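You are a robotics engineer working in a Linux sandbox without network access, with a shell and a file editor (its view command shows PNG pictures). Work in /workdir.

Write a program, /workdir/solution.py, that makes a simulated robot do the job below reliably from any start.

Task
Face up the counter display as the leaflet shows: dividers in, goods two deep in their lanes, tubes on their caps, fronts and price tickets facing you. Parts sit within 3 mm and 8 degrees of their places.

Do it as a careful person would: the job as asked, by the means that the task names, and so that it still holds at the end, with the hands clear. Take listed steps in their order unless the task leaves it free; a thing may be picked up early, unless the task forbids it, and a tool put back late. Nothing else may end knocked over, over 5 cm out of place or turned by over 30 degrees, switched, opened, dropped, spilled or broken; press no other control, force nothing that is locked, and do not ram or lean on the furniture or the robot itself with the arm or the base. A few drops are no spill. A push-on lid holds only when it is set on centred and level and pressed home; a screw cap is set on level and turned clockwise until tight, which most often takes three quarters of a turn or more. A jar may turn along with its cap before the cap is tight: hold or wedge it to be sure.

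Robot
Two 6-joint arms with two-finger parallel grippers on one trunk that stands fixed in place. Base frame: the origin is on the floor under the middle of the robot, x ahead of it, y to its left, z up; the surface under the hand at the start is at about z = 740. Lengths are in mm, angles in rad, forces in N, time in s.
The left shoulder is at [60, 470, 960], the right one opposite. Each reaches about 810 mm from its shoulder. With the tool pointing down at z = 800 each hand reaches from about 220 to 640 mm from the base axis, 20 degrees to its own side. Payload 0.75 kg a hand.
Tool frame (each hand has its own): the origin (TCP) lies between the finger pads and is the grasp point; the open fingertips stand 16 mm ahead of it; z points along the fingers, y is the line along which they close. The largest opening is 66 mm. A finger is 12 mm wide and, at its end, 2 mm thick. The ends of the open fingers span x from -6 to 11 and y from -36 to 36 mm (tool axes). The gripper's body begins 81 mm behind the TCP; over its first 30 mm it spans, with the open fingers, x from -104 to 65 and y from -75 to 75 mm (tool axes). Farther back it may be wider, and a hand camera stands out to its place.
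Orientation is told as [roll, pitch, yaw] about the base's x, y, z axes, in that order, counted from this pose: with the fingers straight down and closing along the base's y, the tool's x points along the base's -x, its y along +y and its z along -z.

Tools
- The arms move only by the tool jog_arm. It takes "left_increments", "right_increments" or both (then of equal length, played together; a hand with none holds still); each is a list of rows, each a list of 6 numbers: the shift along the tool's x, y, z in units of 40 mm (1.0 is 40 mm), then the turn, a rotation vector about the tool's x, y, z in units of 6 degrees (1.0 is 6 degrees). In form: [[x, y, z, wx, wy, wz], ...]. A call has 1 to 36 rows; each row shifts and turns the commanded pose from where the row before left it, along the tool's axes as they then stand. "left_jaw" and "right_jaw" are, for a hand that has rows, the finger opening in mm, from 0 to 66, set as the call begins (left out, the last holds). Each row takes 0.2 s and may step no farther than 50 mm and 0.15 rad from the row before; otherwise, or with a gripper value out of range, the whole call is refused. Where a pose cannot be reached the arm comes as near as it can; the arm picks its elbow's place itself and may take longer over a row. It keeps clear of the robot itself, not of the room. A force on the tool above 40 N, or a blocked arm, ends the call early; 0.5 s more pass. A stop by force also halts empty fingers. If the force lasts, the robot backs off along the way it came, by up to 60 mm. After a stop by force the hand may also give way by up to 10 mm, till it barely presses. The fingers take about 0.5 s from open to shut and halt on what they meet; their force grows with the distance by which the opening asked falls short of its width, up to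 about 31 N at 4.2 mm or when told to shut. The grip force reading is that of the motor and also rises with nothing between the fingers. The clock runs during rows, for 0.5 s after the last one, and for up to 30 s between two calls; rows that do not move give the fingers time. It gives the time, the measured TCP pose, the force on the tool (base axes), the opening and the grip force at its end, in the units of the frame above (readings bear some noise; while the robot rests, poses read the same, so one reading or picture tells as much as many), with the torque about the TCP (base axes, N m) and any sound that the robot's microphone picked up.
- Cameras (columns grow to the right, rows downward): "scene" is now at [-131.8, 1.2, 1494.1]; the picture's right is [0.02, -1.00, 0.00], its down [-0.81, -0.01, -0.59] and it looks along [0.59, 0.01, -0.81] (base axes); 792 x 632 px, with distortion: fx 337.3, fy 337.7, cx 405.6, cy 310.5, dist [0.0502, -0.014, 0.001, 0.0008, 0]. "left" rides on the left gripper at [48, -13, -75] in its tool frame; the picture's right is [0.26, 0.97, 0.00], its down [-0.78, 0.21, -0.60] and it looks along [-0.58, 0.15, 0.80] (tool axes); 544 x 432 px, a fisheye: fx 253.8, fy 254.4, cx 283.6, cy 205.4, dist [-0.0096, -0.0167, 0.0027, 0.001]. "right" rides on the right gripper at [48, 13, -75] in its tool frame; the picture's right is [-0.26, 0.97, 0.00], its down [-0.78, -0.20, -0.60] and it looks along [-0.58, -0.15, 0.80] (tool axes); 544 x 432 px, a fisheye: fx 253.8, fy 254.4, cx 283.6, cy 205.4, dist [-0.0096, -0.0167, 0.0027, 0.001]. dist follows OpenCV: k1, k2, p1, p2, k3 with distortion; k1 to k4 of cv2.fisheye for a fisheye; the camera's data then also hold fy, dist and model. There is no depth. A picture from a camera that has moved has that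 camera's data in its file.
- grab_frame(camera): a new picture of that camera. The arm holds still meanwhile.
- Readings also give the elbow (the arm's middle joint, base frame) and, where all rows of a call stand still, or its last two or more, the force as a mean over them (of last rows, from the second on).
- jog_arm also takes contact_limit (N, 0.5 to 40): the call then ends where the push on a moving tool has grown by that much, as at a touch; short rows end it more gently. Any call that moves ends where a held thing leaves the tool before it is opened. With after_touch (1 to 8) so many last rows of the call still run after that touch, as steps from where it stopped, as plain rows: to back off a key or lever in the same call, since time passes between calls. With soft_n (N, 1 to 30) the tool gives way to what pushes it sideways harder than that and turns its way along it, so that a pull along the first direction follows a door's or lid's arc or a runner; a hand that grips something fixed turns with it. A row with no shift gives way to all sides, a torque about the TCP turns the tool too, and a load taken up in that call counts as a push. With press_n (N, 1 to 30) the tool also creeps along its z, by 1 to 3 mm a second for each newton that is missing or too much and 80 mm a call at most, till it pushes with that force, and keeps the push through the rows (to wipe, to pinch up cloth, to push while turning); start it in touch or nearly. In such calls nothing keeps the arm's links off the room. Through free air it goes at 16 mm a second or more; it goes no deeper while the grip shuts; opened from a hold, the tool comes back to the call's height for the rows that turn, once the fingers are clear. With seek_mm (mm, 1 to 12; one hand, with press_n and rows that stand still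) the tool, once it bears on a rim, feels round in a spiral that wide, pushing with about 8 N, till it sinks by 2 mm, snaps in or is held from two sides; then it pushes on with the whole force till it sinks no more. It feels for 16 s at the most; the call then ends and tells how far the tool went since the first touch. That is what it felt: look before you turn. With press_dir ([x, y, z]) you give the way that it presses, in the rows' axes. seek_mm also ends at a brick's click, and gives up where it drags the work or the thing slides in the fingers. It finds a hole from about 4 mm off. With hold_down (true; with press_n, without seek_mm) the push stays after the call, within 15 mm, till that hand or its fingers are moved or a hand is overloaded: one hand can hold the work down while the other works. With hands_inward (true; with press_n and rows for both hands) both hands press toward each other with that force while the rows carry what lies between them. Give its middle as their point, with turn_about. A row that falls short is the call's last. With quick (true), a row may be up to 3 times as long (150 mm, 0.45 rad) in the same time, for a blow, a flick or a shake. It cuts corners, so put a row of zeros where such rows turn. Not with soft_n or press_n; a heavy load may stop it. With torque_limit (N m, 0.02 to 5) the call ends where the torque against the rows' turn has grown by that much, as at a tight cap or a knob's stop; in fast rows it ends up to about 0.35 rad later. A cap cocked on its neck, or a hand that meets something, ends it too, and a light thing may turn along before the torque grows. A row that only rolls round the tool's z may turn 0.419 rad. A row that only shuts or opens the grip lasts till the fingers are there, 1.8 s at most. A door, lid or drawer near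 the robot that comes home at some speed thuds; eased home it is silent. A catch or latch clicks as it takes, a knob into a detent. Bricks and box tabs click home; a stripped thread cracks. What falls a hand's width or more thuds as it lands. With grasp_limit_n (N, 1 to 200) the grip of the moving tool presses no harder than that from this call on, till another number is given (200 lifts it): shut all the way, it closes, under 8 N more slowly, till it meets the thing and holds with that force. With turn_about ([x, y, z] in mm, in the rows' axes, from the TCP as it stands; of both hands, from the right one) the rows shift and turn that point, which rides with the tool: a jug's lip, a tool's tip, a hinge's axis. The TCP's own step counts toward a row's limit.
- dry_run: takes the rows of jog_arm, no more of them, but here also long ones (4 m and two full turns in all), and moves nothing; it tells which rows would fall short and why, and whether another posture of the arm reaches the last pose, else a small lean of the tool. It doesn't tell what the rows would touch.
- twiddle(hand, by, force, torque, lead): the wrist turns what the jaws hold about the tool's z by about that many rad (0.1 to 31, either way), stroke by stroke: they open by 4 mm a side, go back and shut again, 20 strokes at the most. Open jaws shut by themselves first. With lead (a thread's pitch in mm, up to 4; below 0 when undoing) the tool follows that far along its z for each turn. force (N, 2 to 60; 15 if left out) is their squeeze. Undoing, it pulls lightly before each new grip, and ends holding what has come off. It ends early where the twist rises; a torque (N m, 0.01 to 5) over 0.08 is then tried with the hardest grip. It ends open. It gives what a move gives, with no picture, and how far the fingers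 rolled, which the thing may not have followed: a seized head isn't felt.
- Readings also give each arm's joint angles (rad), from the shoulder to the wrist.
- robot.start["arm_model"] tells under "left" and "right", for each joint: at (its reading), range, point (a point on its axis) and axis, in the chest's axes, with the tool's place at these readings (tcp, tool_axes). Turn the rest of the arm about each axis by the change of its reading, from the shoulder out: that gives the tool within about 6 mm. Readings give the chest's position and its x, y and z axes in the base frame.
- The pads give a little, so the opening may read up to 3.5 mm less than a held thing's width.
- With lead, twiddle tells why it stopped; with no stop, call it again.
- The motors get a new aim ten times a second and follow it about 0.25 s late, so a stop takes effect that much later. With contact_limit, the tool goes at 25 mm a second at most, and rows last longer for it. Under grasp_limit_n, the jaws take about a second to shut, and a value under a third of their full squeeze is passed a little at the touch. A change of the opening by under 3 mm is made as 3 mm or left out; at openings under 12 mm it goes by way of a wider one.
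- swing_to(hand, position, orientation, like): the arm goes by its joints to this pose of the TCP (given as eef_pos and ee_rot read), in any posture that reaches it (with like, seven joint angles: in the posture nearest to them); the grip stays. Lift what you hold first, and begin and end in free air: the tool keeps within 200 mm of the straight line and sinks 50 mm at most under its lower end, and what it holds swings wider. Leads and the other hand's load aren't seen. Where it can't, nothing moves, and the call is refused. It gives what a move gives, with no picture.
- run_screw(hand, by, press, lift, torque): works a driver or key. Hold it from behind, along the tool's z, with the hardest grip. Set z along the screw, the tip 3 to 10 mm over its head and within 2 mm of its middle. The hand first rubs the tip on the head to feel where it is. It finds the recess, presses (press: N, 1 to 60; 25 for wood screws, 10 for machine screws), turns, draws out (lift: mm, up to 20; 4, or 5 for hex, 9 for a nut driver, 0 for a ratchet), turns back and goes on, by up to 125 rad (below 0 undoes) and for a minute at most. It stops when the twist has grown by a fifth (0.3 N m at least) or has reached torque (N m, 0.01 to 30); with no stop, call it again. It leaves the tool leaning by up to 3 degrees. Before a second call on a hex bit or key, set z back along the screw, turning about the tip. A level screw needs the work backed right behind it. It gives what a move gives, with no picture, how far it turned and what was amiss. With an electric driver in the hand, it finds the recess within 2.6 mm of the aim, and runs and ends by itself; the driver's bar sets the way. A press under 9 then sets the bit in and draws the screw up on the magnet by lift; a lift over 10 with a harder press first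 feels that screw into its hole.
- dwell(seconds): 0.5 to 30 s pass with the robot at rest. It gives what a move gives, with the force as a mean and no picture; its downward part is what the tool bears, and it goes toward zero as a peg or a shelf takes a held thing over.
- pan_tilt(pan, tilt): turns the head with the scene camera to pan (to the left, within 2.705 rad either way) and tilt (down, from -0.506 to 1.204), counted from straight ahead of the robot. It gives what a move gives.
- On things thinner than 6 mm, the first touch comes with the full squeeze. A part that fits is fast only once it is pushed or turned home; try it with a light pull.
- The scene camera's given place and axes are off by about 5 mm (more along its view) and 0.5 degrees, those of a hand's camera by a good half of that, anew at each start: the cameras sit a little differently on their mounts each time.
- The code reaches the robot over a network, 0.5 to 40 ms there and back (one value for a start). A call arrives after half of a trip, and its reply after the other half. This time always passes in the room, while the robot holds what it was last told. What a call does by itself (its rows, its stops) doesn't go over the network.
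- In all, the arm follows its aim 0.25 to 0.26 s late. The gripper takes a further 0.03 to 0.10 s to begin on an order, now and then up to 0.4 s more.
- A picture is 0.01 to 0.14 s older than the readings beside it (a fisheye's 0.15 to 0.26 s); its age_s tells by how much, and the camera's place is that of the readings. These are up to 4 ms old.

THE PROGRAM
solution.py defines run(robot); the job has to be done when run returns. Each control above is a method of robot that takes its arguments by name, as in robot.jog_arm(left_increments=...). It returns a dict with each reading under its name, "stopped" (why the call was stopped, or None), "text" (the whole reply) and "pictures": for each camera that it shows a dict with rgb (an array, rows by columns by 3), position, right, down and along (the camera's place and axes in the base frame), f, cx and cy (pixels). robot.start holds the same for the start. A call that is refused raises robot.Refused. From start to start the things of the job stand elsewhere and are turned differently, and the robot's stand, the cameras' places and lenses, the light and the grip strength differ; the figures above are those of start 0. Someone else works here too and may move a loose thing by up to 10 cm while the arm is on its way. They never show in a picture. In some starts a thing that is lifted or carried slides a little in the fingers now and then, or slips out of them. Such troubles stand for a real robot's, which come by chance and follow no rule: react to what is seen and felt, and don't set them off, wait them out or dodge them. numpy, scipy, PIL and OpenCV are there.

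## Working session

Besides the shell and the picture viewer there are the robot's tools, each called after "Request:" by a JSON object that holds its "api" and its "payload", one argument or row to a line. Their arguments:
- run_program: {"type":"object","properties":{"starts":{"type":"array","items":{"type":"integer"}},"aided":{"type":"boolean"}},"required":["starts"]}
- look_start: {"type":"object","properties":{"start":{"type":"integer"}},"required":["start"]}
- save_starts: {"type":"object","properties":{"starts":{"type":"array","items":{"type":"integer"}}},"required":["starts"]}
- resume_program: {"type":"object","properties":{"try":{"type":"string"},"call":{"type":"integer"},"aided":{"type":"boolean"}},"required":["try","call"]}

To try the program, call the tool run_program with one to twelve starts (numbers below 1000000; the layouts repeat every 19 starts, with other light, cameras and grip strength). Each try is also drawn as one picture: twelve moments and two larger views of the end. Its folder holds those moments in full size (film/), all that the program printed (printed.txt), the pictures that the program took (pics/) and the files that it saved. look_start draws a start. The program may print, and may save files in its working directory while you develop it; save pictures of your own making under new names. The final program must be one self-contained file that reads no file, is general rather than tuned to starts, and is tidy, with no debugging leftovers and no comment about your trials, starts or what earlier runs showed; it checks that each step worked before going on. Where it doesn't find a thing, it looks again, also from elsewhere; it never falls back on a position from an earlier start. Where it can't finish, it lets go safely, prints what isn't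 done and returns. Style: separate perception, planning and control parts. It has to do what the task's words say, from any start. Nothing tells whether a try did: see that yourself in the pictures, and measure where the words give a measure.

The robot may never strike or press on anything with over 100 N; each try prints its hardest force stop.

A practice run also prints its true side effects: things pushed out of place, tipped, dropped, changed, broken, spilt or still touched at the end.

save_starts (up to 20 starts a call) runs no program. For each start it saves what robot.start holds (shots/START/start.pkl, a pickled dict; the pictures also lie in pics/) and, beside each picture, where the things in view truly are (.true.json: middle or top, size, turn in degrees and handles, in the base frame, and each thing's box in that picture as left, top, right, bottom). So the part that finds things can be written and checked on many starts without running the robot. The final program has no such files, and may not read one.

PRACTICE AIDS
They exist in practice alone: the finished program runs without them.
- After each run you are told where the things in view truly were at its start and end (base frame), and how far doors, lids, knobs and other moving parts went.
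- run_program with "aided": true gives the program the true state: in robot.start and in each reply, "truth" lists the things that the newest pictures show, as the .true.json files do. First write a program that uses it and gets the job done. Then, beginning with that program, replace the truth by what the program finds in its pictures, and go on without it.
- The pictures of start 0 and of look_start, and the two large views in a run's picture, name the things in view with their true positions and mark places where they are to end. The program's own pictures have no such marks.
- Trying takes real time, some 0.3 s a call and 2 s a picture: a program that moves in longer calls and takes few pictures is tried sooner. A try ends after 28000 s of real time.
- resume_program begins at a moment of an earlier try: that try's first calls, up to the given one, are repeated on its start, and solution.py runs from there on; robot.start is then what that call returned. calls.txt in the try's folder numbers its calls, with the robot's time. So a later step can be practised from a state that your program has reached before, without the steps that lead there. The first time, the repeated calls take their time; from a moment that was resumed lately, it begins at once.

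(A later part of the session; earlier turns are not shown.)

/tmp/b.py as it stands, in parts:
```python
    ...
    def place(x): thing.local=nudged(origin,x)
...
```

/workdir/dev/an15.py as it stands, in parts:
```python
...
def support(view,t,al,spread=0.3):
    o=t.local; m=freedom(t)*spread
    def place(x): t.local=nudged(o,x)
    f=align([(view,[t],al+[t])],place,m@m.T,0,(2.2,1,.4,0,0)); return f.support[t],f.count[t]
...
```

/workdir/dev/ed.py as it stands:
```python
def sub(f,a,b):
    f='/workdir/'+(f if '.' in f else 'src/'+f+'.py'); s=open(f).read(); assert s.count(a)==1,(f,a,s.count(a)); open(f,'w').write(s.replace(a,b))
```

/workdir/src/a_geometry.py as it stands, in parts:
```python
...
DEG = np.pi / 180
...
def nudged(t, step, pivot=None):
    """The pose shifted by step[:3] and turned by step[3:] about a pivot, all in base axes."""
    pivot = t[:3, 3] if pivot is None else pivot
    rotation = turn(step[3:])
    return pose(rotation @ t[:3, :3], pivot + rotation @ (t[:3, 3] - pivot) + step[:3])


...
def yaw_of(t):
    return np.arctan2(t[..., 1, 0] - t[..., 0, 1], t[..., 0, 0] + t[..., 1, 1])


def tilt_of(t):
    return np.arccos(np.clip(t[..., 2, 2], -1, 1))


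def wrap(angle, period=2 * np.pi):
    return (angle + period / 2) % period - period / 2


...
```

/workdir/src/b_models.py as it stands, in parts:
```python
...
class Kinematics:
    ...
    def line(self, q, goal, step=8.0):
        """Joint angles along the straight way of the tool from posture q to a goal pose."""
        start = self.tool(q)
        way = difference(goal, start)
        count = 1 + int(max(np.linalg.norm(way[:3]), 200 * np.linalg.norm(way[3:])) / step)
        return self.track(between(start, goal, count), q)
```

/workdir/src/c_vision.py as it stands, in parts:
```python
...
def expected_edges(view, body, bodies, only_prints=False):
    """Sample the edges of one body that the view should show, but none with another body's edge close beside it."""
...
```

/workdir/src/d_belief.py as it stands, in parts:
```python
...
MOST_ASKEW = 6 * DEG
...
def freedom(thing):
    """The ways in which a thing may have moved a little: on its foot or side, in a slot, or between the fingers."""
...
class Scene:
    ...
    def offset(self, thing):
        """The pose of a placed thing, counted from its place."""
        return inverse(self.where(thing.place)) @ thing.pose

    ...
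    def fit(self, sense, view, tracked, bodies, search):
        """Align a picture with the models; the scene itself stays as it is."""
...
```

```bash
cd /workdir; cat > /tmp/e1.py <<'EOF'
from ed import sub
sub('d_finder', '''        origin, modes, bodies, fits = thing.local, freedom(thing), around + [thing], {}

        def fit_from''', '''        origin, modes, bodies, fits = thing.local, freedom(thing), around + [thing], {}
        due = max(len(expected_edges(view, thing, bodies).points), 25)

        def fit_from''')
sub('d_finder', 'fits[fit.support[thing] * min(fit.count[thing] / 25, 1) - handicap] = thing.local', 'fits[fit.support[thing] * min(fit.count[thing] / due, 1) - handicap] = thing.local')
sub('d_finder', 'fit_from(nudged(middle, step), 0.12)', 'fit_from(nudged(middle, step), 0.11)')
sub('j_job', 'TOLERANCES = (1.6, 1.75, 1.9, 2.2, 2.7)', 'TOLERANCES = (1.6, 1.75, 1.9, 1.9, 2.0, 2.2, 2.7)')
sub('d_belief', 'MOST_ASKEW = 6 * DEG', 'MOST_ASKEW, TURN_PER_MM = 6 * DEG, 2.3 * DEG')
sub('d_belief', '''        """Whether a placed thing is within so many mm of its place and square to it. A groove or slot holds it in line."""
        off = self.offset(thing)
        if max(abs(wrap(yaw_of(off), thing.kind.period)), tilt_of(off)) > MOST_ASKEW:
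            return False
        return off[2, 3] < 2.5 if thing.place.depth else np.linalg.norm(off[:2, 3]) < tolerance
''', '''        """Whether a placed thing is within so many mm of its place and as nearly square. A groove or slot holds it in line."""
        off = self.offset(thing)
        turn = abs(wrap(yaw_of(off), thing.kind.period))
        if thing.place.depth:
            return max(turn, tilt_of(off)) < MOST_ASKEW and off[2, 3] < 2.5
        return tilt_of(off) < MOST_ASKEW and max(np.linalg.norm(off[:2, 3]), turn / TURN_PER_MM) < tolerance
''')
EOF
PYTHONPATH=dev python /tmp/e1.py; cat dev/t15.py; grep -n "MOST_ASKEW" src/*.py; cat src/i_carry.py
```

```text
import pickle,numpy as np
D=pickle.load(open('dev/t11_0.pkl','rb'))+pickle.load(open('dev/t11_1.pkl','rb'))
def rule(c,alpha,pen=0.12,gain=0.06,floor=0.38,below=0.6):
    s,n,e,m=c['first']
    if s>=0.7: return e,0
    sc=lambda su,cn: su*cn/max(cn,25,alpha*n)
    fits=[(sc(su,cn)-pen*(k!='zero'),er) for k,su,cn,er,mv in c['cand'] if k!='far']
    if max(max(fits)[0],s)<below: fits+=[(sc(su,cn)-pen,er) for k,su,cn,er,mv in c['cand'] if k=='far']
    best=max(fits)
    if best[0]<max(s+gain,floor): return (e if s>=0.38 else c['up']),0
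    return best[1],1
def table(**kw):
    out=[]
    for grp,f in (('divhi',lambda c:'div' in c['name'] and c['at'][2]>70),('divlo',lambda c:'div' in c['name'] and c['at'][2]<=70),('goodshi',lambda c:'div' not in c['name'] and c['at'][2]>70),('goodslo',lambda c:'div' not in c['name'] and c['at'][2]<=70)):
        for lo,hi in ((0,0),(7,13),(15,30)):
            cs=[c for c in D if f(c) and lo<=c['up']<=hi]; r=[rule(c,**kw) for c in cs]
            out.append('%s%d %d(%d)'%(grp,lo,sum(x[0]>4.5 for x in r),sum(x[0]>4.5 and x[1] for x in r)))
    print(kw,' | '.join(out))
for a in (0,0.8,0.9,1.0): table(alpha=a)
for a in (0.9,1.0): table(alpha=a,pen=0.08); table(alpha=a,pen=0.05,below=0.65)
src/d_belief.py:12:MOST_ASKEW, TURN_PER_MM = 6 * DEG, 2.3 * DEG
src/d_belief.py:180:            return max(turn, tilt_of(off)) < MOST_ASKEW and off[2, 3] < 2.5
src/d_belief.py:181:        return tilt_of(off) < MOST_ASKEW and max(np.linalg.norm(off[:2, 3]), turn / TURN_PER_MM) < tolerance


# ======================================================================
# Control: picking and placing
# ======================================================================

APPROACH, HOVER, FIRM = 12.0, 3.5, 3.0
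MOST_SLIDE, MOST_LAG = 11.0, 20.0
EMPTY_GAP = 1.0
PUSH_GAP, PUSH_HEIGHT = 16.0, 42.0
PUSH_TIP, PULL_TIP, MOST_LEAN = -3.0, -10.0, 1.7


class Carry:
    """One hop, carried out. Whatever happens, it ends with the hand empty and drawn back.

    visit is the end of the hop that is being worked on, goal is where the thing is to be let go, slack is the
    arm's strain in free air just above there, and watcher is the other hand's sense while that looks on.
    drift is how far goods are expected to end from where they are aimed at their place.
    """

    def __init__(self, rig, hop, drift):
        self.rig, self.scene, self.hop, self.drift = rig, rig.scene, hop, drift
        self.arm, self.thing = rig.arms[hop.source.arm.hand], hop.thing
        self.visit, self.goal, self.slack, self.watcher = hop.source, None, 0.0, None
        self.missing = [thing.missing for thing in self.scene.things]

    @property
    def holds(self):
        return self.thing.carrier is not None and self.arm.gap > EMPTY_GAP

    @property
    def foot(self):
        return self.thing.local[:3, 3]

    def run(self):
        source = self.hop.source
        way_back = replace(self.hop, place=self.thing.place, target=replace(source, pose=source.pose @ standing(0, 0, 0, source.twist)))
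        try:
            self.pick()
            self.deliver(self.hop)
        except Trouble as trouble:
            self.rig.planner.shunned.append(self.visit)
            if self.holds and not isinstance(trouble, (Slipped, Stalled)):
                with suppress(Trouble):
                    self.deliver(way_back)
            self.let_go()
            raise

    def deliver(self, hop):
        """Take the thing to a hop's target and put it down; the rest of the way is planned anew whenever it has slid."""
        for _ in range(3):
            onward, grip = self.rig.planner.onward(hop, self.arm.q), inverse(self.thing.local)
            if onward is None:
                self.visit = hop.target
                raise Trouble(f"there is nowhere to put the {self.thing.kind.name}")
            self.visit, gate = onward.target, onward.target.postures[GATE]
            if self.watcher is None or np.abs(gate - self.arm.q).max() > 0.2:
                self.watcher = None
                self.rig.go(self.arm, gate)
                self.watcher = self.rig.post_watcher(self.arm, self.thing, self.visit)
                self.look()
            if np.linalg.norm(difference(inverse(self.thing.local), grip) * np.repeat([1, 100], 3)) < 3:
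                break
        self.put(onward.place)

    def let_go(self):
        """Set down what the hand still holds right where it is, note where it may be, and draw back."""
        arm, thing = self.arm, self.thing
        with suppress(Trouble):
            self.slack = arm.strain()
            while self.holds and self.pressure() < 2 * FIRM and thing.spot[2] > self.scene.table.pose[2, 3] - 15:
                arm.slide(shifted(arm.pose, -12 * UP))
        if thing.carrier is not None:
            near = [visit.pose for visit in (self.hop.source, self.visit) if np.linalg.norm(visit.pose[:2, 3] - thing.pose[:2, 3]) < 30]
            ground = near[0][2, 3] if near else self.scene.table.pose[2, 3]
            self.scene.leave(thing, arm.sense, standing(*thing.pose[:2, 3], ground, yaw_of(thing.pose)), None)
            thing.confirmed = False
        if EMPTY_GAP < arm.gap < self.hop.grasp.gap - 3:
            with suppress(Trouble):
                arm.set_jaw(self.hop.grasp.gap)
        self.rig.withdraw(arm)

    def look(self):
        """Look with the hand's own camera, which sees too little of a held thing to find it anew, and with the watcher's."""
        thing = self.thing
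        self.rig.look(self.arm.sense, suspect=thing if self.watcher is thing.carrier is None else None)
        if self.watcher:
            if thing.carrier:
                self.scene.belief.loosen(thing, 0.7 * freedom(thing))
            self.rig.look(self.watcher, suspect=thing, only=True)

    def confirm(self):
        """Look whether the thing still stands where the hop begins, and nothing has come into the way or gone astray."""
        self.look()
        moved = difference(self.thing.pose, self.visit.pose)
        if self.thing.missing or np.linalg.norm(moved[:3]) > 8 or np.linalg.norm(moved[3:]) > 0.17:
            raise Trouble(f"the {self.thing.kind.name} has moved")
        if any(thing.missing and not missing for thing, missing in zip(self.scene.things, self.missing)):
            raise Trouble("something has been moved")
        line = self.arm.model.line(self.arm.q, self.grasp_pose())
        if line is None or self.rig.mover(self.arm, but=[self.thing]).clearance(line).min() < 1:
            raise Trouble(f"something is in the way to the {self.thing.kind.name}")

    def grasp_pose(self, back=0.0):
        return self.thing.pose @ standing(0, 0, 0, self.hop.source.twist) @ self.hop.grasp.pose @ pose(None, (0, 0, -back))

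    def pick(self):
        arm, thing, grasp, source = self.arm, self.thing, self.hop.grasp, self.hop.source
        gap = WIDE_OPEN if source.twist else grasp.gap
        if arm.gap > gap + 2:
            arm.set_jaw(gap)
        self.rig.go(arm, source.postures[OUTSIDE])
        arm.open(gap)
        self.rig.look(self.rig.head)
        self.confirm()
        arm.slide(self.grasp_pose(36))
        self.confirm()
        arm.trim(self.grasp_pose(36), TCP, 2.0, tries=3)
        arm.slide(self.grasp_pose())
        arm.trim(self.grasp_pose(), TCP, 1.3, tries=3)
        arm.set_jaw(0)
        if arm.gap < EMPTY_GAP or abs(arm.gap - grasp.width) > 5:
            thing.place, thing.confirmed, thing.looks = None, False, 0
            arm.set_jaw(gap)
            raise Trouble(f"the fingers did not close on the {thing.kind.name}")
        self.scene.take(thing, arm.sense, grasp, source.twist)
        above, gate = stations(arm.pose, source.lift)[[ABOVE, GATE]]
        arm.slide(above)
        if arm.pose[2, 3] < above[2, 3] - MOST_LAG:
            arm.aim = None
            raise Stalled(f"the {thing.kind.name} does not come off the ground")
        arm.slide(gate)

    def holding_pose(self, up, back=0.0):
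        """The tool's pose at which the thing, as it sits in the fingers, is so high over its goal and so far behind it."""
        return shifted(self.goal.pose, up * UP + back * self.goal.pose[:3, 0]) @ inverse(self.thing.local)

    def height(self):
        return self.thing.pose[2, 3] - self.goal.pose[2, 3]

    def most_height(self):
        """How high the corner of the thing's foot is that is farthest over its goal."""
        points = self.thing.shape.points
        points = points[points[:, 2] < 0.1]
        return (transform(self.thing.pose, points) - transform(self.goal.pose, points))[:, 2].max()

    def pressure(self):
        """By how many mm the arm's aim lies below what the thing rests on."""
        return self.arm.strain() - self.slack

    def descend(self, up):
        """Bring the thing to a height over its goal, if the hand has room for that."""
        arm = self.arm
        line = arm.model.line(arm.q, self.holding_pose(up))
        if line is None or replace(self.rig.mover(arm), load=None).clearance(line[-1])[0] < 0:
            raise Trouble(f"the {self.thing.kind.name} has slid too far in the fingers")
        arm.slide(self.holding_pose(up), step=4)

    def touch_down(self):
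        """Lower the thing with the shoulder until it rests on something."""
        for _ in range(5):
            self.arm.lower(max(self.height(), 1) + FIRM + 1, self.foot)
            if self.pressure() > FIRM:
                return
        raise Trouble(f"the {self.thing.kind.name} meets no ground")

    def hover(self, up):
        """Hold the thing just over a height above its goal, so that the shoulder alone can lower it there."""
        arm = self.arm
        for _ in range(4):
            if self.pressure() > FIRM and self.height() < up + HOVER + 2:
                arm.lower(self.height() - up - HOVER - self.pressure(), self.foot)
            arm.trim(self.holding_pose(up), self.foot, 0.7, HOVER)
            self.look()
            if np.linalg.norm(arm.miss(self.holding_pose(up), self.foot, HOVER)[0]) < 1:
                break

    def set_down(self, exactly):
        """Stand the thing on its goal. With no one watching, the first touch tells how far it has slid in the fingers."""
        arm, thing = self.arm, self.thing
        self.descend(HOVER)
        if not (exactly and self.watcher):
            self.touch_down()
            thing.local = inverse(arm.pose) @ shifted(thing.pose, -min(self.height(), MOST_SLIDE) * UP)
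        for _ in range(3 * exactly):
            self.hover(0)
            self.touch_down()
            if np.linalg.norm(thing.pose[:2, 3] - self.goal.pose[:2, 3]) < 1.2:
                break
        if exactly and self.height() > MOST_SLIDE / 2:
            raise Trouble(f"the {thing.kind.name} comes to rest too high")

    def insert(self, depth):
        """Lower the thing so deep into a groove or slot, with both its ends."""
        arm, thing = self.arm, self.thing
        for _ in range(5):
            self.descend(depth + HOVER)
            self.hover(depth)
            arm.lower(self.height() - depth + 3, self.foot)
            arm.slide(self.goal.pose @ pose(None, -2.5 * UP) @ inverse(thing.local), step=2.5)
            self.look()
            if self.most_height() < depth * (0.5 if self.watcher else 0.7):
                return
            arm.lower(self.height() - depth - HOVER - max(self.pressure(), 0) - 3, self.foot)
        raise Trouble(f"the {thing.kind.name} does not go in")

    def put(self, place):
        arm, thing, visit = self.arm, self.thing, self.visit
        self.goal = Body(thing.shape, visit.pose @ pose(None, -self.drift * bool(place)))
        self.goal.hand_over(self.scene.display)
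        depth, setback = sunk_depth(self.goal.local[:3, 3]), place.setback if place else 0.0
        try:
            arm.slide(self.holding_pose(visit.lift, setback), self.holding_pose(depth + APPROACH, setback))
            self.slack = arm.strain()
            self.look()
            if depth:
                self.insert(depth)
            else:
                self.set_down(place is not None)
        except Trouble as trouble:
            if self.holds and not isinstance(trouble, Slipped):
                arm.slide(*stations(arm.pose, visit.lift - max(self.height(), 0))[[ABOVE, GATE]])
            raise
        rest = self.goal.pose if depth else shifted(self.goal.pose, (thing.pose - self.goal.pose)[:3, 3] * [1, 1, 0])
        self.scene.leave(thing, arm.sense, rest, place)
        if place and thing.kind in TICKETS:
            arm.set_jaw(PUSH_GAP)
            self.straighten()
        else:
            arm.set_jaw(self.hop.grasp.gap)
        for _ in range(2):
            arm.slide(arm.pose @ pose(None, (0, 0, -STANDOFF / 2)))
            self.look()

    def straighten(self):
        """Push a leaning ticket upright with the near fingertip, so that it drops into its slot; the far one can pull it back."""
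        arm, thing, way = self.arm, self.thing, 1
        for extra in (0.0, 0.7, 1.4, 2.1):
            seat = self.scene.where(thing.place)
            tip = np.array([(PUSH_TIP if way > 0 else PULL_TIP) + way * extra, 0, PUSH_HEIGHT])
            tools = seat @ pose(turn_y(-PUSH_LEANS), tip) @ pose(None, (PUSH_GAP / 2, 0, -TICKET_PINCH_Z)) @ self.hop.grasp.pose
            tool = self.rig.mover(arm, but=[thing]).roomiest(arm.q, tools)
            if tool is None:
                raise Trouble(f"the {thing.kind.name} cannot be pushed upright")
            arm.slide(shifted(tool, -2.5 * way * seat[:3, 0]), step=3)
            arm.trim(tool, transform(inverse(tool) @ seat, tip), 1.2, tries=4)
            self.scene.settle(thing, seat, 2)
            self.look()
            lean, _, height = transform(self.scene.offset(thing), thing.shape.centre) - thing.shape.centre
            if abs(lean) < MOST_LEAN and height < 2.5:
                break
            way = -1 if lean > MOST_LEAN else 1
```

```bash
cd /workdir; cat src/c_vision.py
```

```text
# ======================================================================
# Perception: cameras and edge tracking
# ======================================================================

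MODEL_ERROR = 0.4
OPPONENT = np.array([[1 / 3, 1 / 3, 1 / 3], [1.0, -1.0, 0.0], [0.6, 0.6, -1.2]], np.float32)


class View:
    """A picture with its lens and the pose of its camera."""

    def __init__(self, picture):
        self.rgb = picture["rgb"].astype(np.float32)
        self.fisheye = picture["model"] == "fisheye"
        self.focal = np.array([picture["f"], picture["fy"]])
        self.middle = np.array([picture["cx"], picture["cy"]])
        self.dist = np.array(picture["dist"], float)
        u, _, vt = np.linalg.svd(np.c_[picture["right"], picture["down"], picture["along"]])
        self.pose = pose(u @ vt, picture["position"])
        self.gain = np.ones(3)

    def distort(self, xy):
        k, r2 = self.dist, np.sum(xy * xy, -1, keepdims=True)
        if self.fisheye:
            return xy * (1 + r2 * (k[0] + r2 * (k[1] + r2 * (k[2] + r2 * k[3]))))
        r2 = np.minimum(r2, 3.0)
        cross = 2 * xy[..., :1] * xy[..., 1:]
        return (xy * (1 + r2 * (k[0] + r2 * (k[1] + r2 * k[4])))
                + cross * k[[2, 3]] + (r2 + 2 * xy * xy) * k[[3, 2]])

    def pixels(self, points, camera=None):
        camera = self.pose if camera is None else camera
        local = (np.asarray(points, float) - camera[:3, 3]) @ camera[:3, :3]
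        if self.fisheye:
            r = np.linalg.norm(local[..., :2], axis=-1, keepdims=True) + 1e-9
            xy = local[..., :2] / r * np.arctan2(r, local[..., 2:])
        else:
            xy = local[..., :2] / np.maximum(local[..., 2:], 1.0)
        return self.distort(xy) * self.focal + self.middle

    def rays(self, pixels):
        seen = (np.asarray(pixels, float) - self.middle) / self.focal
        xy = seen.copy()
        for _ in range(6):
            xy += seen - self.distort(xy)
        if self.fisheye:
            r = np.linalg.norm(xy, axis=-1, keepdims=True) + 1e-9
            local = np.concatenate([xy / r * np.sin(r), np.cos(r)], -1)
        else:
            local = unit(np.concatenate([xy, np.ones_like(xy[..., :1])], -1))
        return local @ self.pose[:3, :3].T

    def on_level(self, pixels, z):
        rays, eye = self.rays(pixels), self.pose[:3, 3]
        return eye + rays * ((z - eye[2]) / np.minimum(rays[..., 2], -1e-3))[..., None]

    def shows(self, pixels, margin=4):
        size = np.array(self.rgb.shape[1::-1]) - 1
        inside = np.all((pixels > margin) & (pixels < size - margin), -1)
        if self.fisheye:
            inside &= np.linalg.norm(pixels - self.middle, axis=-1) < IMAGE_CIRCLE - margin
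        return inside

    def sample(self, pixels):
        """Balanced colours at any array of pixel positions."""
        flat = np.asarray(pixels, np.float32).reshape(len(pixels), -1, 2)
        parts = [cv2.remap(self.rgb, flat[i:i + 30000], None, cv2.INTER_LINEAR, borderMode=cv2.BORDER_REPLICATE)
                 for i in range(0, len(flat), 30000)]
        return np.concatenate(parts).reshape(np.shape(pixels)[:-1] + (3,)) * self.gain.astype(np.float32)

    @cached_property
    def gradients(self):
        smooth = cv2.GaussianBlur(self.rgb, (0, 0), 1.5)
        return np.dstack([cv2.Sobel(smooth, -1, 1, 0), cv2.Sobel(smooth, -1, 0, 1)]) / 2

    def grid(self, step):
        rows, columns = np.mgrid[step // 2:self.rgb.shape[0]:step, step // 2:self.rgb.shape[1]:step]
        return np.stack([columns, rows], -1).astype(float)


def lit(paint, upward):
    """A paint's colour on faces whose normals point so far upward."""
    return paint * (0.6 + 0.4 * np.clip(upward, -0.5, 1))[..., None]


def render(view, bodies, pixels):
    """Depth, expected colour and body index (-1 for none) at a list of pixels."""
    rays, eye = view.rays(pixels), view.pose[:3, 3]
    depth, colour = np.full(len(rays), np.inf), np.tile(WALL_COLOUR, (len(rays), 1))
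    owner = np.full(len(rays), -1)
    for index, body in enumerate(bodies):
        rotation = body.pose[:3, :3]
        found, paint, normal = body.shape.cast((eye - body.pose[:3, 3]) @ rotation, rays @ rotation)
        nearer = found < depth
        depth[nearer], colour[nearer], owner[nearer] = found[nearer], lit(paint[nearer], normal[nearer] @ rotation[2]), index
    return depth, colour, owner


def balance(view, bodies):
    """Set the view's colour gains so that its light surfaces look as the models say."""
    pixels = view.grid(16).reshape(-1, 2)
    pixels = pixels[view.shows(pixels)]
    _, expected, owner = render(view, bodies, pixels)
    view.gain = np.ones(3)
    seen = view.sample(pixels) + 1
    light = (owner >= 0) & (expected.min(1) > 150) & (seen.min(1) > 50)
    if light.sum() > 8:
        view.gain = np.median(expected[light] / seen[light], 0)


@dataclass
class Edges:
    """Points on a body's visible edges, with the colour step expected across each."""
    body: Body
    points: np.ndarray
    pixels: np.ndarray
    normals: np.ndarray
    steps: np.ndarray
    noise: np.ndarray
    found: np.ndarray = None
    weight: np.ndarray = None


def expected_edges(view, body, bodies, only_prints=False):
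    """Sample the edges of one body that the view should show, but none with another body's edge close beside it."""
    eye, spacing = transform(inverse(body.pose), view.pose[:3, 3]), 2.5 if only_prints else 5.0
    ends = np.vstack([body.shape.marks] + [s.points[s.outline(eye)] for s in body.shape.solids if s.tracked and not only_prints])
    length = np.linalg.norm(np.diff(view.pixels(transform(body.pose, ends)), axis=1)[:, 0], axis=1)
    count = np.diff(np.floor(np.cumsum(np.r_[0, np.minimum(length, 700)]) / spacing)).astype(int)
    edge = np.repeat(np.arange(len(ends)), count)
    part = (np.arange(len(edge)) - np.repeat(np.cumsum(count) - count, count) + 0.5) / count[edge]
    run = ends[edge, 1] - ends[edge, 0]
    points = ends[edge, 0] + run * part[:, None]
    pixels = view.pixels(transform(body.pose, points))
    along = unit(view.pixels(transform(body.pose, points + 0.1 * unit(run))) - pixels)
    normals = along[:, ::-1] * [-1, 1]
    index = np.flatnonzero(view.shows(pixels, 6))
    distance = np.linalg.norm(points[index] - eye, axis=1)
    beside = np.clip(3 * view.focal[0] / distance, 2, 7)
    offsets = np.array(np.broadcast_arrays(-1.2, 1.2, -0.05, 0.05, -beside, beside))
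    depth, colour, owner = render(view, bodies, (pixels[index] + offsets[..., None] * normals[index]).reshape(-1, 2))
    depth, colour, own = depth.reshape(6, -1), colour.reshape(6, -1, 3) @ OPPONENT.T, owner.reshape(6, -1) == bodies.index(body)
    steps = colour[1] - colour[0]
    crisp = (np.linalg.norm(colour[3] - colour[2], axis=1) > 8) | (edge[index] < len(body.shape.marks))
    rivalled = (np.linalg.norm(colour[4:] - colour[:2], axis=2) > 18) & ~(own[4:] & own[:2])
    good = (crisp & ~rivalled.any(0) & (depth[2:4].max(0) > distance - 0.8) & (depth[:2].min(0) > distance - 25)
            & (np.linalg.norm(steps, axis=1) > 10))
    index = index[good]
    noise = np.hypot(1.0, MODEL_ERROR * view.focal[0] / distance[good])
    return Edges(body, points[index], pixels[index], normals[index], steps[good], noise)


def edge_response(view, edges, reach):
    """Offsets across the edges, and at each the strength of a colour step of the expected kind."""
    offsets = np.arange(-int(2 * reach) - 3, int(2 * reach) + 4) / 2
    across = edges.pixels[:, None] + offsets[:, None] * edges.normals[:, None]
    along = edges.normals[:, None, ::-1] * [1, -1]
    profile = sum(view.sample(across + t * along) for t in (-2, -1, 0, 1, 2)) @ OPPONENT.T / 5
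    step = profile[:, 4:] - profile[:, :-4]
    wanted = np.broadcast_to(edges.steps[:, None], step.shape).copy()
    unsure = np.abs(edges.steps[:, 0]) < 0.5 * np.linalg.norm(edges.steps[:, 1:], axis=1) + 30
    wanted[unsure, :, 0] = np.sign(step[unsure, :, 0]) * np.maximum(np.abs(wanted[unsure, :, 0]), 20)
    return offsets[2:-2], np.maximum(np.sum(step * unit(wanted), -1), 0)


def match_edges(view, edges, reach):
    """Find for each edge point the likeliest colour step within its reach."""
    if not len(edges.points):
        edges.found, edges.weight = edges.pixels, np.zeros(0)
        return
    offsets, strength = edge_response(view, edges, reach.max())
    inner = strength[:, 1:-1]
    enough = 0.35 * np.linalg.norm(edges.steps, axis=1, keepdims=True) + 6
    peak = (inner >= strength[:, :-2]) & (inner > strength[:, 2:])
    far = np.abs(offsets[1:-1]) / reach[:, None]
    merit = peak * (far <= 1) * np.tanh(inner / enough) * np.exp(-0.5 * far ** 2)
    best, rows = merit.argmax(1) + 1, np.arange(len(merit))
    before, top, after = (strength[rows, best + k] for k in (-1, 0, 1))
    fine = np.clip(0.25 * (after - before) / (2 * top - before - after + 1e-6), -0.25, 0.25)
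    edges.found = edges.pixels + (offsets[best] + fine)[:, None] * edges.normals
    edges.weight = (merit.max(1) > 0) * np.clip((top - 4) / enough[:, 0], 0, 1)


def edge_merit(view, pixels, normals, steps):
    """How well edges would lie on real ones, for each of several trial sets of their pixels."""
    at = np.clip(np.rint(pixels), 0, np.array(view.rgb.shape[1::-1]) - 1).astype(int)
    filters = ((normals[:, :, None] * (unit(steps) @ OPPONENT * view.gain)[:, None, :]).reshape(-1, 6)).astype(np.float32)
    strength = np.einsum("snk,nk->sn", view.gradients[at[..., 1], at[..., 0]], filters)
    size = np.linalg.norm(steps, axis=1)
    return np.clip(strength / (0.4 * size + 10), -0.3, 1) @ np.minimum(size, 60)


def print_evidence(view, body, bodies):
    """How much speaks for a body's prints being where they are expected; negative if they are not there."""
    edges = expected_edges(view, body, bodies, only_prints=True)
    shifts = corners((-1.5, 0, 1.5), (-1.5, 0, 1.5), (0,))[:, None, :2]
    best = edge_merit(view, edges.pixels + shifts, edges.normals, edges.steps).max()
    return best - 0.5 * np.minimum(np.linalg.norm(edges.steps, axis=1), 60).sum()


def best_shift(view, edge_sets, reach):
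    """The shift in the picture that lays the expected edges best on real ones."""
    shifts = np.stack(np.meshgrid(*[np.arange(-reach, reach + 1, 2.0)] * 2), -1).reshape(-1, 2)
    parts = [np.vstack([getattr(e, k) for e in edge_sets]) for k in ("pixels", "normals", "steps")]
    pixels, normals, steps = (part[::1 + len(part) // 300] for part in parts)
    merit = edge_merit(view, pixels + shifts[:, None], normals, steps)
    return shifts[np.argmax(merit * (1 - 0.15 * np.sum(shifts ** 2, 1) / reach ** 2))]


def likely_steps(view, edges, modes, count=4):
    """A few unlike mixes of some ways to move a body that lay its edges well on real ones, found by random trials."""
    body, keep = edges.body, slice(None, None, 1 + len(edges.points) // 200)
    steps = np.random.default_rng(0).uniform(-1, 1, (5000, 6)) @ modes.T
    poses = pose(Rotation.from_rotvec(steps[:, 3:]).as_matrix() @ body.local[:3, :3], body.local[:3, 3] + steps[:, :3])
    points = transform(body.pose @ inverse(body.local) @ poses, edges.points[keep])
    merit = edge_merit(view, view.pixels(points), edges.normals[keep], edges.steps[keep])
    for _ in range(count):
        best = np.argmax(merit)
        merit[np.linalg.norm(points - points[best], axis=2).mean(1) < 3.5] = -np.inf
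        yield steps[best]


@dataclass
class Fit:
    """What an alignment found: its unknowns, their covariance and how well each body fits."""
    x: np.ndarray
    covariance: np.ndarray
    support: dict
    count: dict


def align(sightings, place, covariance, search=0, doubts=(2.0, 1.0, 0.5, 0.2, 0.0)):
    """Fit unknowns x, of mean zero and the given covariance, so that the models' edges lie on the pictures'.

    sightings: (view, bodies to track, all bodies in that view) for each picture.
    place(x) sets the poses of the views and bodies. Each round looks for edges within so many standard
    deviations as its doubt says. With search, a shift of up to so many pixels is sought first.
    """
    prior, probe = np.linalg.inv(covariance), 1e-3 * np.sqrt(np.diag(covariance))
    x = np.zeros(len(prior))

    def across(values):
        place(values)
        return np.concatenate([np.sum(view.pixels(transform(e.body.pose, e.points)) * e.normals, 1) for view, e in sets])

    for doubt in ((None,) if search else ()) + tuple(doubts):
        place(x)
        sets = [(view, expected_edges(view, body, bodies)) for view, tracked, bodies in sightings for body in tracked]
        ends = np.cumsum([len(e.points) for _, e in sets])[:-1]
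        here = across(x)
        slopes = np.stack([(across(x + p * d) - here) / p for p, d in zip(probe, np.eye(len(x)))], 1)
        noise = np.concatenate([e.noise for _, e in sets])
        if doubt is None:
            reach = np.full(len(noise), 10.0)
            for view, _, _ in sightings:
                own = [e for v, e in sets if v is view]
                shift = best_shift(view, own, search)
                for edges in own:
                    edges.found, edges.weight = edges.pixels + shift, np.ones(len(edges.pixels))
        else:
            reach = 2 * noise + doubt * np.minimum(np.sqrt(np.sum(slopes @ covariance * slopes, 1)), 12)
            for (view, edges), part in zip(sets, np.split(reach, ends)):
                match_edges(view, edges, part)
        weight = np.concatenate([e.weight for _, e in sets])
        error = here - np.concatenate([np.sum(e.found * e.normals, 1) for _, e in sets])
        for width in (0.8, 0.6, 0.45, 0.35, 0.3):
            trust = weight / (1 + (error / (width * reach)) ** 2) ** 2 / (0.6 * reach) ** 2
            information = slopes.T @ (slopes * trust[:, None]) + prior
            step = -np.linalg.solve(information, slopes.T @ (trust * error) + prior @ x)
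            x, error = x + step, error + slopes @ step
    place(x)
    support, count = {}, {}
    for (_, edges), good in zip(sets, np.split(weight * (np.abs(error) < 1.2 * noise), ends)):
        support[edges.body] = support.get(edges.body, 0) + good.sum()
        count[edges.body] = count.get(edges.body, 0) + len(good)
    return Fit(x, np.linalg.inv(information), {b: support[b] / max(count[b], 1) for b in count}, count)
```

```bash
cd /workdir; export OMP_NUM_THREADS=1 OPENBLAS_NUM_THREADS=1; cat src/*.py > solution.py; python -c "import solution"; timeout 560 python dev/fake.py 3 2>&1 | tail -8; python -m pyflakes solution.py 2>&1 | head
```

```text
Trying anew, for the right arm finds no free way.
The display is faced up.
END calls 515 hops 23 t 1501 real 82 cpu 82 MB 216
python3.13: No module named pyflakes
```

Request:
{"api": "run_program", "payload": {
  "starts": [78,79,80,81,82,83,84,85]
}}

```text
start 78: the program ran to its end; ended at 2045 s after 935 calls; force stops 0; side effects: none; picture: runs/030_start78/film.png
truly, at the start (base frame, mm): lane divider middle [436.0, 228.0, 767.0], turned -149.0 degrees; lane divider middle [401.0, -83.0, 767.0], turned -160.0 degrees; lane divider middle [307.0, -414.0, 767.0], turned 69.0 degrees; orange tube middle [488.0, 102.0, 835.0], turned -68.0 degrees; orange tube middle [423.0, -591.0, 835.0], turned 34.0 degrees; orange price ticket middle [358.0, -277.0, 770.0], turned -90.0 degrees; navy tube middle [586.0, -344.0, 840.0], turned -131.0 degrees; navy tube middle [311.0, 129.0, 840.0], turned -23.0 degrees; blue price ticket middle [358.0, -107.0, 770.0], turned -90.0 degrees; white tube middle [413.0, 346.0, 825.0], turned 69.0 degrees; white tube middle [551.0, -432.0, 825.0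], turned -8.0 degrees; white price ticket middle [358.0, -22.0, 770.0], turned -90.0 degrees; green serum box middle [465.0, -403.0, 807.0], turned -104.0 degrees; green serum box middle [671.0, 195.0, 807.0], turned -48.0 degrees; green price ticket middle [358.0, -192.0, 770.0], turned -90.0 degrees
truly, at the end (base frame, mm): lane divider middle [526.0, -69.0, 787.0], turned -90.0 degrees; lane divider middle [526.0, -150.0, 787.0], turned 90.0 degrees; lane divider middle [526.0, -230.0, 787.0], turned -90.0 degrees; orange tube middle [551.0, -30.0, 865.0], turned -87.0 degrees; orange tube middle [493.0, -31.0, 865.0], turned -90.0 degrees; orange price ticket middle [440.0, -29.0, 784.0], turned -90.0 degrees; navy tube middle [493.0, -109.0, 870.0], turned -91.0 degrees; navy tube middle [550.0, -109.0, 870.0], turned -89.0 degrees; blue price ticket middle [440.0, -110.0, 784.0], turned -90.0 degrees; white tube middle [548.0, -189.0, 855.0], turned -89.0 degrees; white tube middle [493.0, -190.0, 855.0], turned -90.0 degrees; white price ticket middle [440.0, -190.0, 784.0], turned -90.0 degrees; green serum box middle [552.0, -270.0, 837.0], turned -90.0 degrees; green serum box middle [494.0, -270.0, 837.0], turned -90.0 degrees; green price ticket middle [440.0, -269.0, 784.0], turned -90.0 degrees
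Trying anew, for the lane divider has moved.
The display is faced up.

start 79: the program ran to its end; ended at 2018 s after 914 calls; force stops 0; side effects: none; picture: runs/030_start79/film.png
truly, at the start (base frame, mm): lane divider middle [300.0, 331.0, 767.0], turned 133.0 degrees; lane divider middle [398.0, 132.0, 767.0], turned 0.0 degrees; lane divider middle [327.0, -159.0, 767.0], turned 15.0 degrees; orange tube middle [289.0, 432.0, 835.0], turned -45.0 degrees; orange tube middle [661.0, -116.0, 835.0], turned 108.0 degrees; orange price ticket middle [358.0, -27.0, 770.0], turned -90.0 degrees; navy tube middle [546.0, -304.0, 840.0], turned 123.0 degrees; navy tube middle [402.0, 321.0, 840.0], turned -87.0 degrees; blue price ticket middle [358.0, 143.0, 770.0], turned -90.0 degrees; white tube middle [637.0, 301.0, 825.0], turned 97.0 degrees; white tube middle [366.0, -420.0, 825.0], turned -25.0 degrees; white price ticket middle [358.0, 228.0, 770.0], turned -90.0 degrees; green serum box middle [426.0, -256.0, 807.0], turned -117.0 degrees; green serum box middle [451.0, 503.0, 807.0], turned -103.0 degrees; green price ticket middle [358.0, 58.0, 770.0], turned -90.0 degrees
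truly, at the end (base frame, mm): lane divider middle [526.0, 181.0, 787.0], turned 90.0 degrees; lane divider middle [526.0, 100.0, 787.0], turned -90.0 degrees; lane divider middle [526.0, 20.0, 787.0], turned 90.0 degrees; orange tube middle [549.0, 219.0, 865.0], turned -90.0 degrees; orange tube middle [493.0, 220.0, 865.0], turned -89.0 degrees; orange price ticket middle [440.0, 220.0, 784.0], turned -90.0 degrees; navy tube middle [495.0, 139.0, 870.0], turned -90.0 degrees; navy tube middle [549.0, 140.0, 870.0], turned -90.0 degrees; blue price ticket middle [440.0, 140.0, 784.0], turned -90.0 degrees; white tube middle [551.0, 60.0, 855.0], turned -91.0 degrees; white tube middle [494.0, 59.0, 855.0], turned -90.0 degrees; white price ticket middle [440.0, 61.0, 784.0], turned -90.0 degrees; green serum box middle [551.0, -19.0, 837.0], turned -90.0 degrees; green serum box middle [494.0, -20.0, 837.0], turned -90.0 degrees; green price ticket middle [440.0, -20.0, 784.0], turned -90.0 degrees
The display is faced up.

start 80: the program ran to its end; ended at 2179 s after 977 calls; force stops 0; side effects: none; picture: runs/030_start80/film.png
truly, at the start (base frame, mm): lane divider middle [276.0, 94.0, 767.0], turned 12.0 degrees; lane divider middle [403.0, 158.0, 767.0], turned -19.0 degrees; lane divider middle [306.0, -191.0, 767.0], turned -63.0 degrees; orange tube middle [405.0, 484.0, 835.0], turned -67.0 degrees; orange tube middle [473.0, -146.0, 835.0], turned 2.0 degrees; orange price ticket middle [358.0, -28.0, 770.0], turned -90.0 degrees; navy tube middle [593.0, -164.0, 840.0], turned -84.0 degrees; navy tube middle [402.0, 346.0, 840.0], turned 76.0 degrees; blue price ticket middle [358.0, 142.0, 770.0], turned -90.0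 degrees; white tube middle [549.0, 372.0, 825.0], turned -27.0 degrees; white tube middle [625.0, 0.0, 825.0], turned 143.0 degrees; white price ticket middle [358.0, 227.0, 770.0], turned -90.0 degrees; green serum box middle [378.0, -295.0, 807.0], turned -90.0 degrees; green serum box middle [390.0, 609.0, 807.0], turned 43.0 degrees; green price ticket middle [358.0, 57.0, 770.0], turned -90.0 degrees
truly, at the end (base frame, mm): lane divider middle [526.0, 180.0, 787.0], turned -90.0 degrees; lane divider middle [526.0, 100.0, 787.0], turned 90.0 degrees; lane divider middle [526.0, 19.0, 787.0], turned -90.0 degrees; orange tube middle [550.0, 220.0, 865.0], turned -90.0 degrees; orange tube middle [493.0, 219.0, 865.0], turned -90.0 degrees; orange price ticket middle [440.0, 220.0, 784.0], turned -90.0 degrees; navy tube middle [493.0, 139.0, 870.0], turned -90.0 degrees; navy tube middle [550.0, 139.0, 870.0], turned -90.0 degrees; blue price ticket middle [440.0, 140.0, 784.0], turned -90.0 degrees; white tube middle [550.0, 60.0, 855.0], turned -91.0 degrees; white tube middle [495.0, 60.0, 855.0], turned -90.0 degrees; white price ticket middle [440.0, 61.0, 784.0], turned -90.0 degrees; green serum box middle [551.0, -20.0, 837.0], turned -90.0 degrees; green serum box middle [495.0, -21.0, 837.0], turned -91.0 degrees; green price ticket middle [440.0, -20.0, 784.0], turned -90.0 degrees
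The display is faced up.

start 81: the program ran to its end; ended at 2155 s after 935 calls; force stops 0; side effects: none; picture: runs/030_start81/film.png
truly, at the start (base frame, mm): lane divider middle [351.0, 35.0, 767.0], turned -171.0 degrees; lane divider middle [344.0, -185.0, 767.0], turned -136.0 degrees; lane divider middle [368.0, -503.0, 767.0], turned 27.0 degrees; orange tube middle [413.0, 144.0, 835.0], turned 36.0 degrees; orange tube middle [687.0, -306.0, 835.0], turned -177.0 degrees; orange price ticket middle [408.0, -278.0, 770.0], turned -90.0 degrees; navy tube middle [643.0, -427.0, 840.0], turned 64.0 degrees; navy tube middle [491.0, 245.0, 840.0], turned 29.0 degrees; blue price ticket middle [408.0, -108.0, 770.0], turned -90.0 degrees; white tube middle [633.0, 128.0, 825.0], turned 42.0 degrees; white tube middle [524.0, -562.0, 825.0], turned 122.0 degrees; white price ticket middle [408.0, -23.0, 770.0], turned -90.0 degrees; green serum box middle [473.0, -438.0, 807.0], turned 119.0 degrees; green serum box middle [506.0, 337.0, 807.0], turned -129.0 degrees; green price ticket middle [408.0, -193.0, 770.0], turned -90.0 degrees
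truly, at the end (base frame, mm): lane divider middle [576.0, -69.0, 787.0], turned 90.0 degrees; lane divider middle [576.0, -230.0, 787.0], turned -90.0 degrees; lane divider middle [575.0, -150.0, 787.0], turned 90.0 degrees; orange tube middle [601.0, -30.0, 865.0], turned -90.0 degrees; orange tube middle [544.0, -30.0, 865.0], turned -90.0 degrees; orange price ticket middle [490.0, -29.0, 784.0], turned 90.0 degrees; navy tube middle [602.0, -110.0, 870.0], turned -90.0 degrees; navy tube middle [545.0, -110.0, 870.0], turned -89.0 degrees; blue price ticket middle [490.0, -110.0, 784.0], turned -90.0 degrees; white tube middle [544.0, -190.0, 855.0], turned -90.0 degrees; white tube middle [599.0, -189.0, 855.0], turned -88.0 degrees; white price ticket middle [490.0, -190.0, 784.0], turned -90.0 degrees; green serum box middle [601.0, -270.0, 837.0], turned -90.0 degrees; green serum box middle [545.0, -270.0, 837.0], turned -90.0 degrees; green price ticket middle [490.0, -271.0, 784.0], turned -90.0 degrees
Trying anew, for the orange price ticket has moved.
The display is faced up.

start 82: the program ran to its end; ended at 2309 s after 1057 calls; force stops 0; side effects: none; picture: runs/030_start82/film.png
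truly, at the start (base frame, mm): lane divider middle [340.0, 151.0, 767.0], turned 156.0 degrees; lane divider middle [339.0, 11.0, 767.0], turned -50.0 degrees; lane divider middle [356.0, -108.0, 767.0], turned 33.0 degrees; orange tube middle [496.0, 178.0, 835.0], turned -13.0 degrees; orange tube middle [545.0, -554.0, 835.0], turned -78.0 degrees; orange price ticket middle [408.0, -228.0, 770.0], turned -90.0 degrees; navy tube middle [451.0, -125.0, 840.0], turned -86.0 degrees; navy tube middle [595.0, 315.0, 840.0], turned -92.0 degrees; blue price ticket middle [408.0, -58.0, 770.0], turned -90.0 degrees; white tube middle [526.0, 418.0, 825.0], turned -71.0 degrees; white tube middle [513.0, -420.0, 825.0], turned 95.0 degrees; white price ticket middle [408.0, 27.0, 770.0], turned -90.0 degrees; green serum box middle [391.0, -380.0, 807.0], turned -100.0 degrees; green serum box middle [360.0, 333.0, 807.0], turned -74.0 degrees; green price ticket middle [408.0, -143.0, 770.0], turned -90.0 degrees
truly, at the end (base frame, mm): lane divider middle [575.0, -20.0, 787.0], turned 90.0 degrees; lane divider middle [576.0, -180.0, 787.0], turned -90.0 degrees; lane divider middle [575.0, -100.0, 787.0], turned 90.0 degrees; orange tube middle [601.0, 19.0, 865.0], turned -91.0 degrees; orange tube middle [545.0, 19.0, 865.0], turned -91.0 degrees; orange price ticket middle [490.0, 20.0, 784.0], turned -90.0 degrees; navy tube middle [601.0, -60.0, 870.0], turned -89.0 degrees; navy tube middle [545.0, -59.0, 870.0], turned -90.0 degrees; blue price ticket middle [490.0, -60.0, 784.0], turned -90.0 degrees; white tube middle [543.0, -140.0, 855.0], turned -88.0 degrees; white tube middle [599.0, -139.0, 855.0], turned -91.0 degrees; white price ticket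 middle [490.0, -140.0, 784.0], turned -90.0 degrees; green serum box middle [600.0, -220.0, 837.0], turned -90.0 degrees; green serum box middle [545.0, -220.0, 837.0], turned -90.0 degrees; green price ticket middle [490.0, -220.0, 784.0], turned -90.0 degrees
The display is faced up.

start 83: the program ran to its end; ended at 2221 s after 1008 calls; force stops 0; side effects: none; picture: runs/030_start83/film.png
truly, at the start (base frame, mm): lane divider middle [407.0, -48.0, 767.0], turned -170.0 degrees; lane divider middle [305.0, -153.0, 767.0], turned -1.0 degrees; lane divider middle [308.0, -427.0, 767.0], turned 5.0 degrees; orange tube middle [420.0, 177.0, 835.0], turned -123.0 degrees; orange tube middle [668.0, -559.0, 835.0], turned 36.0 degrees; orange price ticket middle [358.0, -427.0, 770.0], turned -90.0 degrees; navy tube middle [618.0, -336.0, 840.0], turned 8.0 degrees; navy tube middle [574.0, 149.0, 840.0], turned -134.0 degrees; blue price ticket middle [358.0, -257.0, 770.0], turned -90.0 degrees; white tube middle [316.0, -34.0, 825.0], turned 61.0 degrees; white tube middle [448.0, -568.0, 825.0], turned -34.0 degrees; white price ticket middle [358.0, -172.0, 770.0], turned -90.0 degrees; green serum box middle [669.0, -418.0, 807.0], turned 80.0 degrees; green serum box middle [604.0, -5.0, 807.0], turned -122.0 degrees; green price ticket middle [358.0, -342.0, 770.0], turned -90.0 degrees
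truly, at the end (base frame, mm): lane divider middle [526.0, -380.0, 787.0], turned 90.0 degrees; lane divider middle [525.0, -220.0, 787.0], turned 90.0 degrees; lane divider middle [526.0, -299.0, 787.0], turned 90.0 degrees; orange tube middle [493.0, -179.0, 865.0], turned -89.0 degrees; orange tube middle [550.0, -179.0, 865.0], turned -87.0 degrees; orange price ticket middle [440.0, -181.0, 784.0], turned -90.0 degrees; navy tube middle [549.0, -259.0, 870.0], turned -88.0 degrees; navy tube middle [493.0, -259.0, 870.0], turned -90.0 degrees; blue price ticket middle [441.0, -260.0, 784.0], turned -90.0 degrees; white tube middle [493.0, -339.0, 855.0], turned -90.0 degrees; white tube middle [552.0, -339.0, 855.0], turned -90.0 degrees; white price ticket middle [441.0, -340.0, 784.0], turned -90.0 degrees; green serum box middle [494.0, -420.0, 837.0], turned -90.0 degrees; green serum box middle [551.0, -418.0, 837.0], turned -90.0 degrees; green price ticket middle [441.0, -420.0, 784.0], turned -90.0 degrees
The display is faced up.

start 84: the program ran to its end; ended at 2046 s after 934 calls; force stops 0; side effects: none; picture: runs/030_start84/film.png
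truly, at the start (base frame, mm): lane divider middle [491.0, 211.0, 767.0], turned -21.0 degrees; lane divider middle [355.0, -346.0, 767.0], turned -169.0 degrees; lane divider middle [455.0, -134.0, 767.0], turned -174.0 degrees; orange tube middle [406.0, 313.0, 835.0], turned -131.0 degrees; orange tube middle [503.0, -378.0, 835.0], turned -86.0 degrees; orange price ticket middle [408.0, -178.0, 770.0], turned -90.0 degrees; navy tube middle [677.0, -203.0, 840.0], turned 24.0 degrees; navy tube middle [674.0, 74.0, 840.0], turned 151.0 degrees; blue price ticket middle [408.0, -8.0, 770.0], turned -90.0 degrees; white tube middle [672.0, 183.0, 825.0], turned -115.0 degrees; white tube middle [664.0, -316.0, 825.0], turned -5.0 degrees; white price ticket middle [408.0, 77.0, 770.0], turned -90.0 degrees; green serum box middle [417.0, -475.0, 807.0], turned -4.0 degrees; green serum box middle [573.0, 290.0, 807.0], turned 152.0 degrees; green price ticket middle [408.0, -93.0, 770.0], turned -90.0 degrees
truly, at the end (base frame, mm): lane divider middle [576.0, 30.0, 787.0], turned -90.0 degrees; lane divider middle [576.0, -130.0, 787.0], turned -90.0 degrees; lane divider middle [575.0, -50.0, 787.0], turned 90.0 degrees; orange tube middle [601.0, 69.0, 865.0], turned -91.0 degrees; orange tube middle [544.0, 69.0, 865.0], turned -90.0 degrees; orange price ticket middle [491.0, 71.0, 784.0], turned -90.0 degrees; navy tube middle [545.0, -9.0, 870.0], turned -90.0 degrees; navy tube middle [602.0, -10.0, 870.0], turned -90.0 degrees; blue price ticket middle [490.0, -10.0, 784.0], turned -90.0 degrees; white tube middle [543.0, -90.0, 855.0], turned -89.0 degrees; white tube middle [600.0, -90.0, 855.0], turned -90.0 degrees; white price ticket middle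 [490.0, -90.0, 784.0], turned -90.0 degrees; green serum box middle [601.0, -170.0, 837.0], turned -90.0 degrees; green serum box middle [544.0, -170.0, 837.0], turned -90.0 degrees; green price ticket middle [490.0, -170.0, 784.0], turned -90.0 degrees
The display is faced up.

start 85: the program ran to its end; ended at 2282 s after 996 calls; force stops 0; side effects: none; picture: runs/030_start85/film.png
truly, at the start (base frame, mm): lane divider middle [400.0, -101.0, 767.0], turned 165.0 degrees; lane divider middle [314.0, -121.0, 767.0], turned 158.0 degrees; lane divider middle [393.0, -337.0, 767.0], turned 118.0 degrees; orange tube middle [313.0, 355.0, 835.0], turned -140.0 degrees; orange tube middle [294.0, -305.0, 835.0], turned -82.0 degrees; orange price ticket middle [358.0, -228.0, 770.0], turned -90.0 degrees; navy tube middle [664.0, -250.0, 840.0], turned 16.0 degrees; navy tube middle [434.0, 315.0, 840.0], turned -137.0 degrees; blue price ticket middle [358.0, -58.0, 770.0], turned -90.0 degrees; white tube middle [533.0, 172.0, 825.0], turned 21.0 degrees; white tube middle [562.0, -376.0, 825.0], turned -27.0 degrees; white price ticket middle [358.0, 27.0, 770.0], turned -90.0 degrees; green serum box middle [409.0, -471.0, 807.0], turned -173.0 degrees; green serum box middle [294.0, 153.0, 807.0], turned -47.0 degrees; green price ticket middle [358.0, -143.0, 770.0], turned -90.0 degrees
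truly, at the end (base frame, mm): lane divider middle [526.0, -20.0, 787.0], turned -90.0 degrees; lane divider middle [525.0, -100.0, 787.0], turned -90.0 degrees; lane divider middle [526.0, -180.0, 787.0], turned -90.0 degrees; orange tube middle [552.0, 20.0, 865.0], turned -90.0 degrees; orange tube middle [493.0, 20.0, 865.0], turned -89.0 degrees; orange price ticket middle [442.0, 21.0, 784.0], turned -90.0 degrees; navy tube middle [551.0, -60.0, 870.0], turned -90.0 degrees; navy tube middle [494.0, -59.0, 870.0], turned -87.0 degrees; blue price ticket middle [440.0, -61.0, 784.0], turned -90.0 degrees; white tube middle [494.0, -140.0, 855.0], turned -89.0 degrees; white tube middle [549.0, -139.0, 855.0], turned -89.0 degrees; white price ticket middle [440.0, -139.0, 784.0], turned -90.0 degrees; green serum box middle [550.0, -219.0, 837.0], turned -90.0 degrees; green serum box middle [494.0, -220.0, 837.0], turned -90.0 degrees; green price ticket middle [440.0, -219.0, 784.0], turned -90.0 degrees
Trying anew, for the right arm finds no free way.
Trying anew, for the right arm cannot follow a straight line there.
Trying anew, for the fingers did not close on the orange price ticket.
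Not done: slot 1 has no orange price ticket.
```

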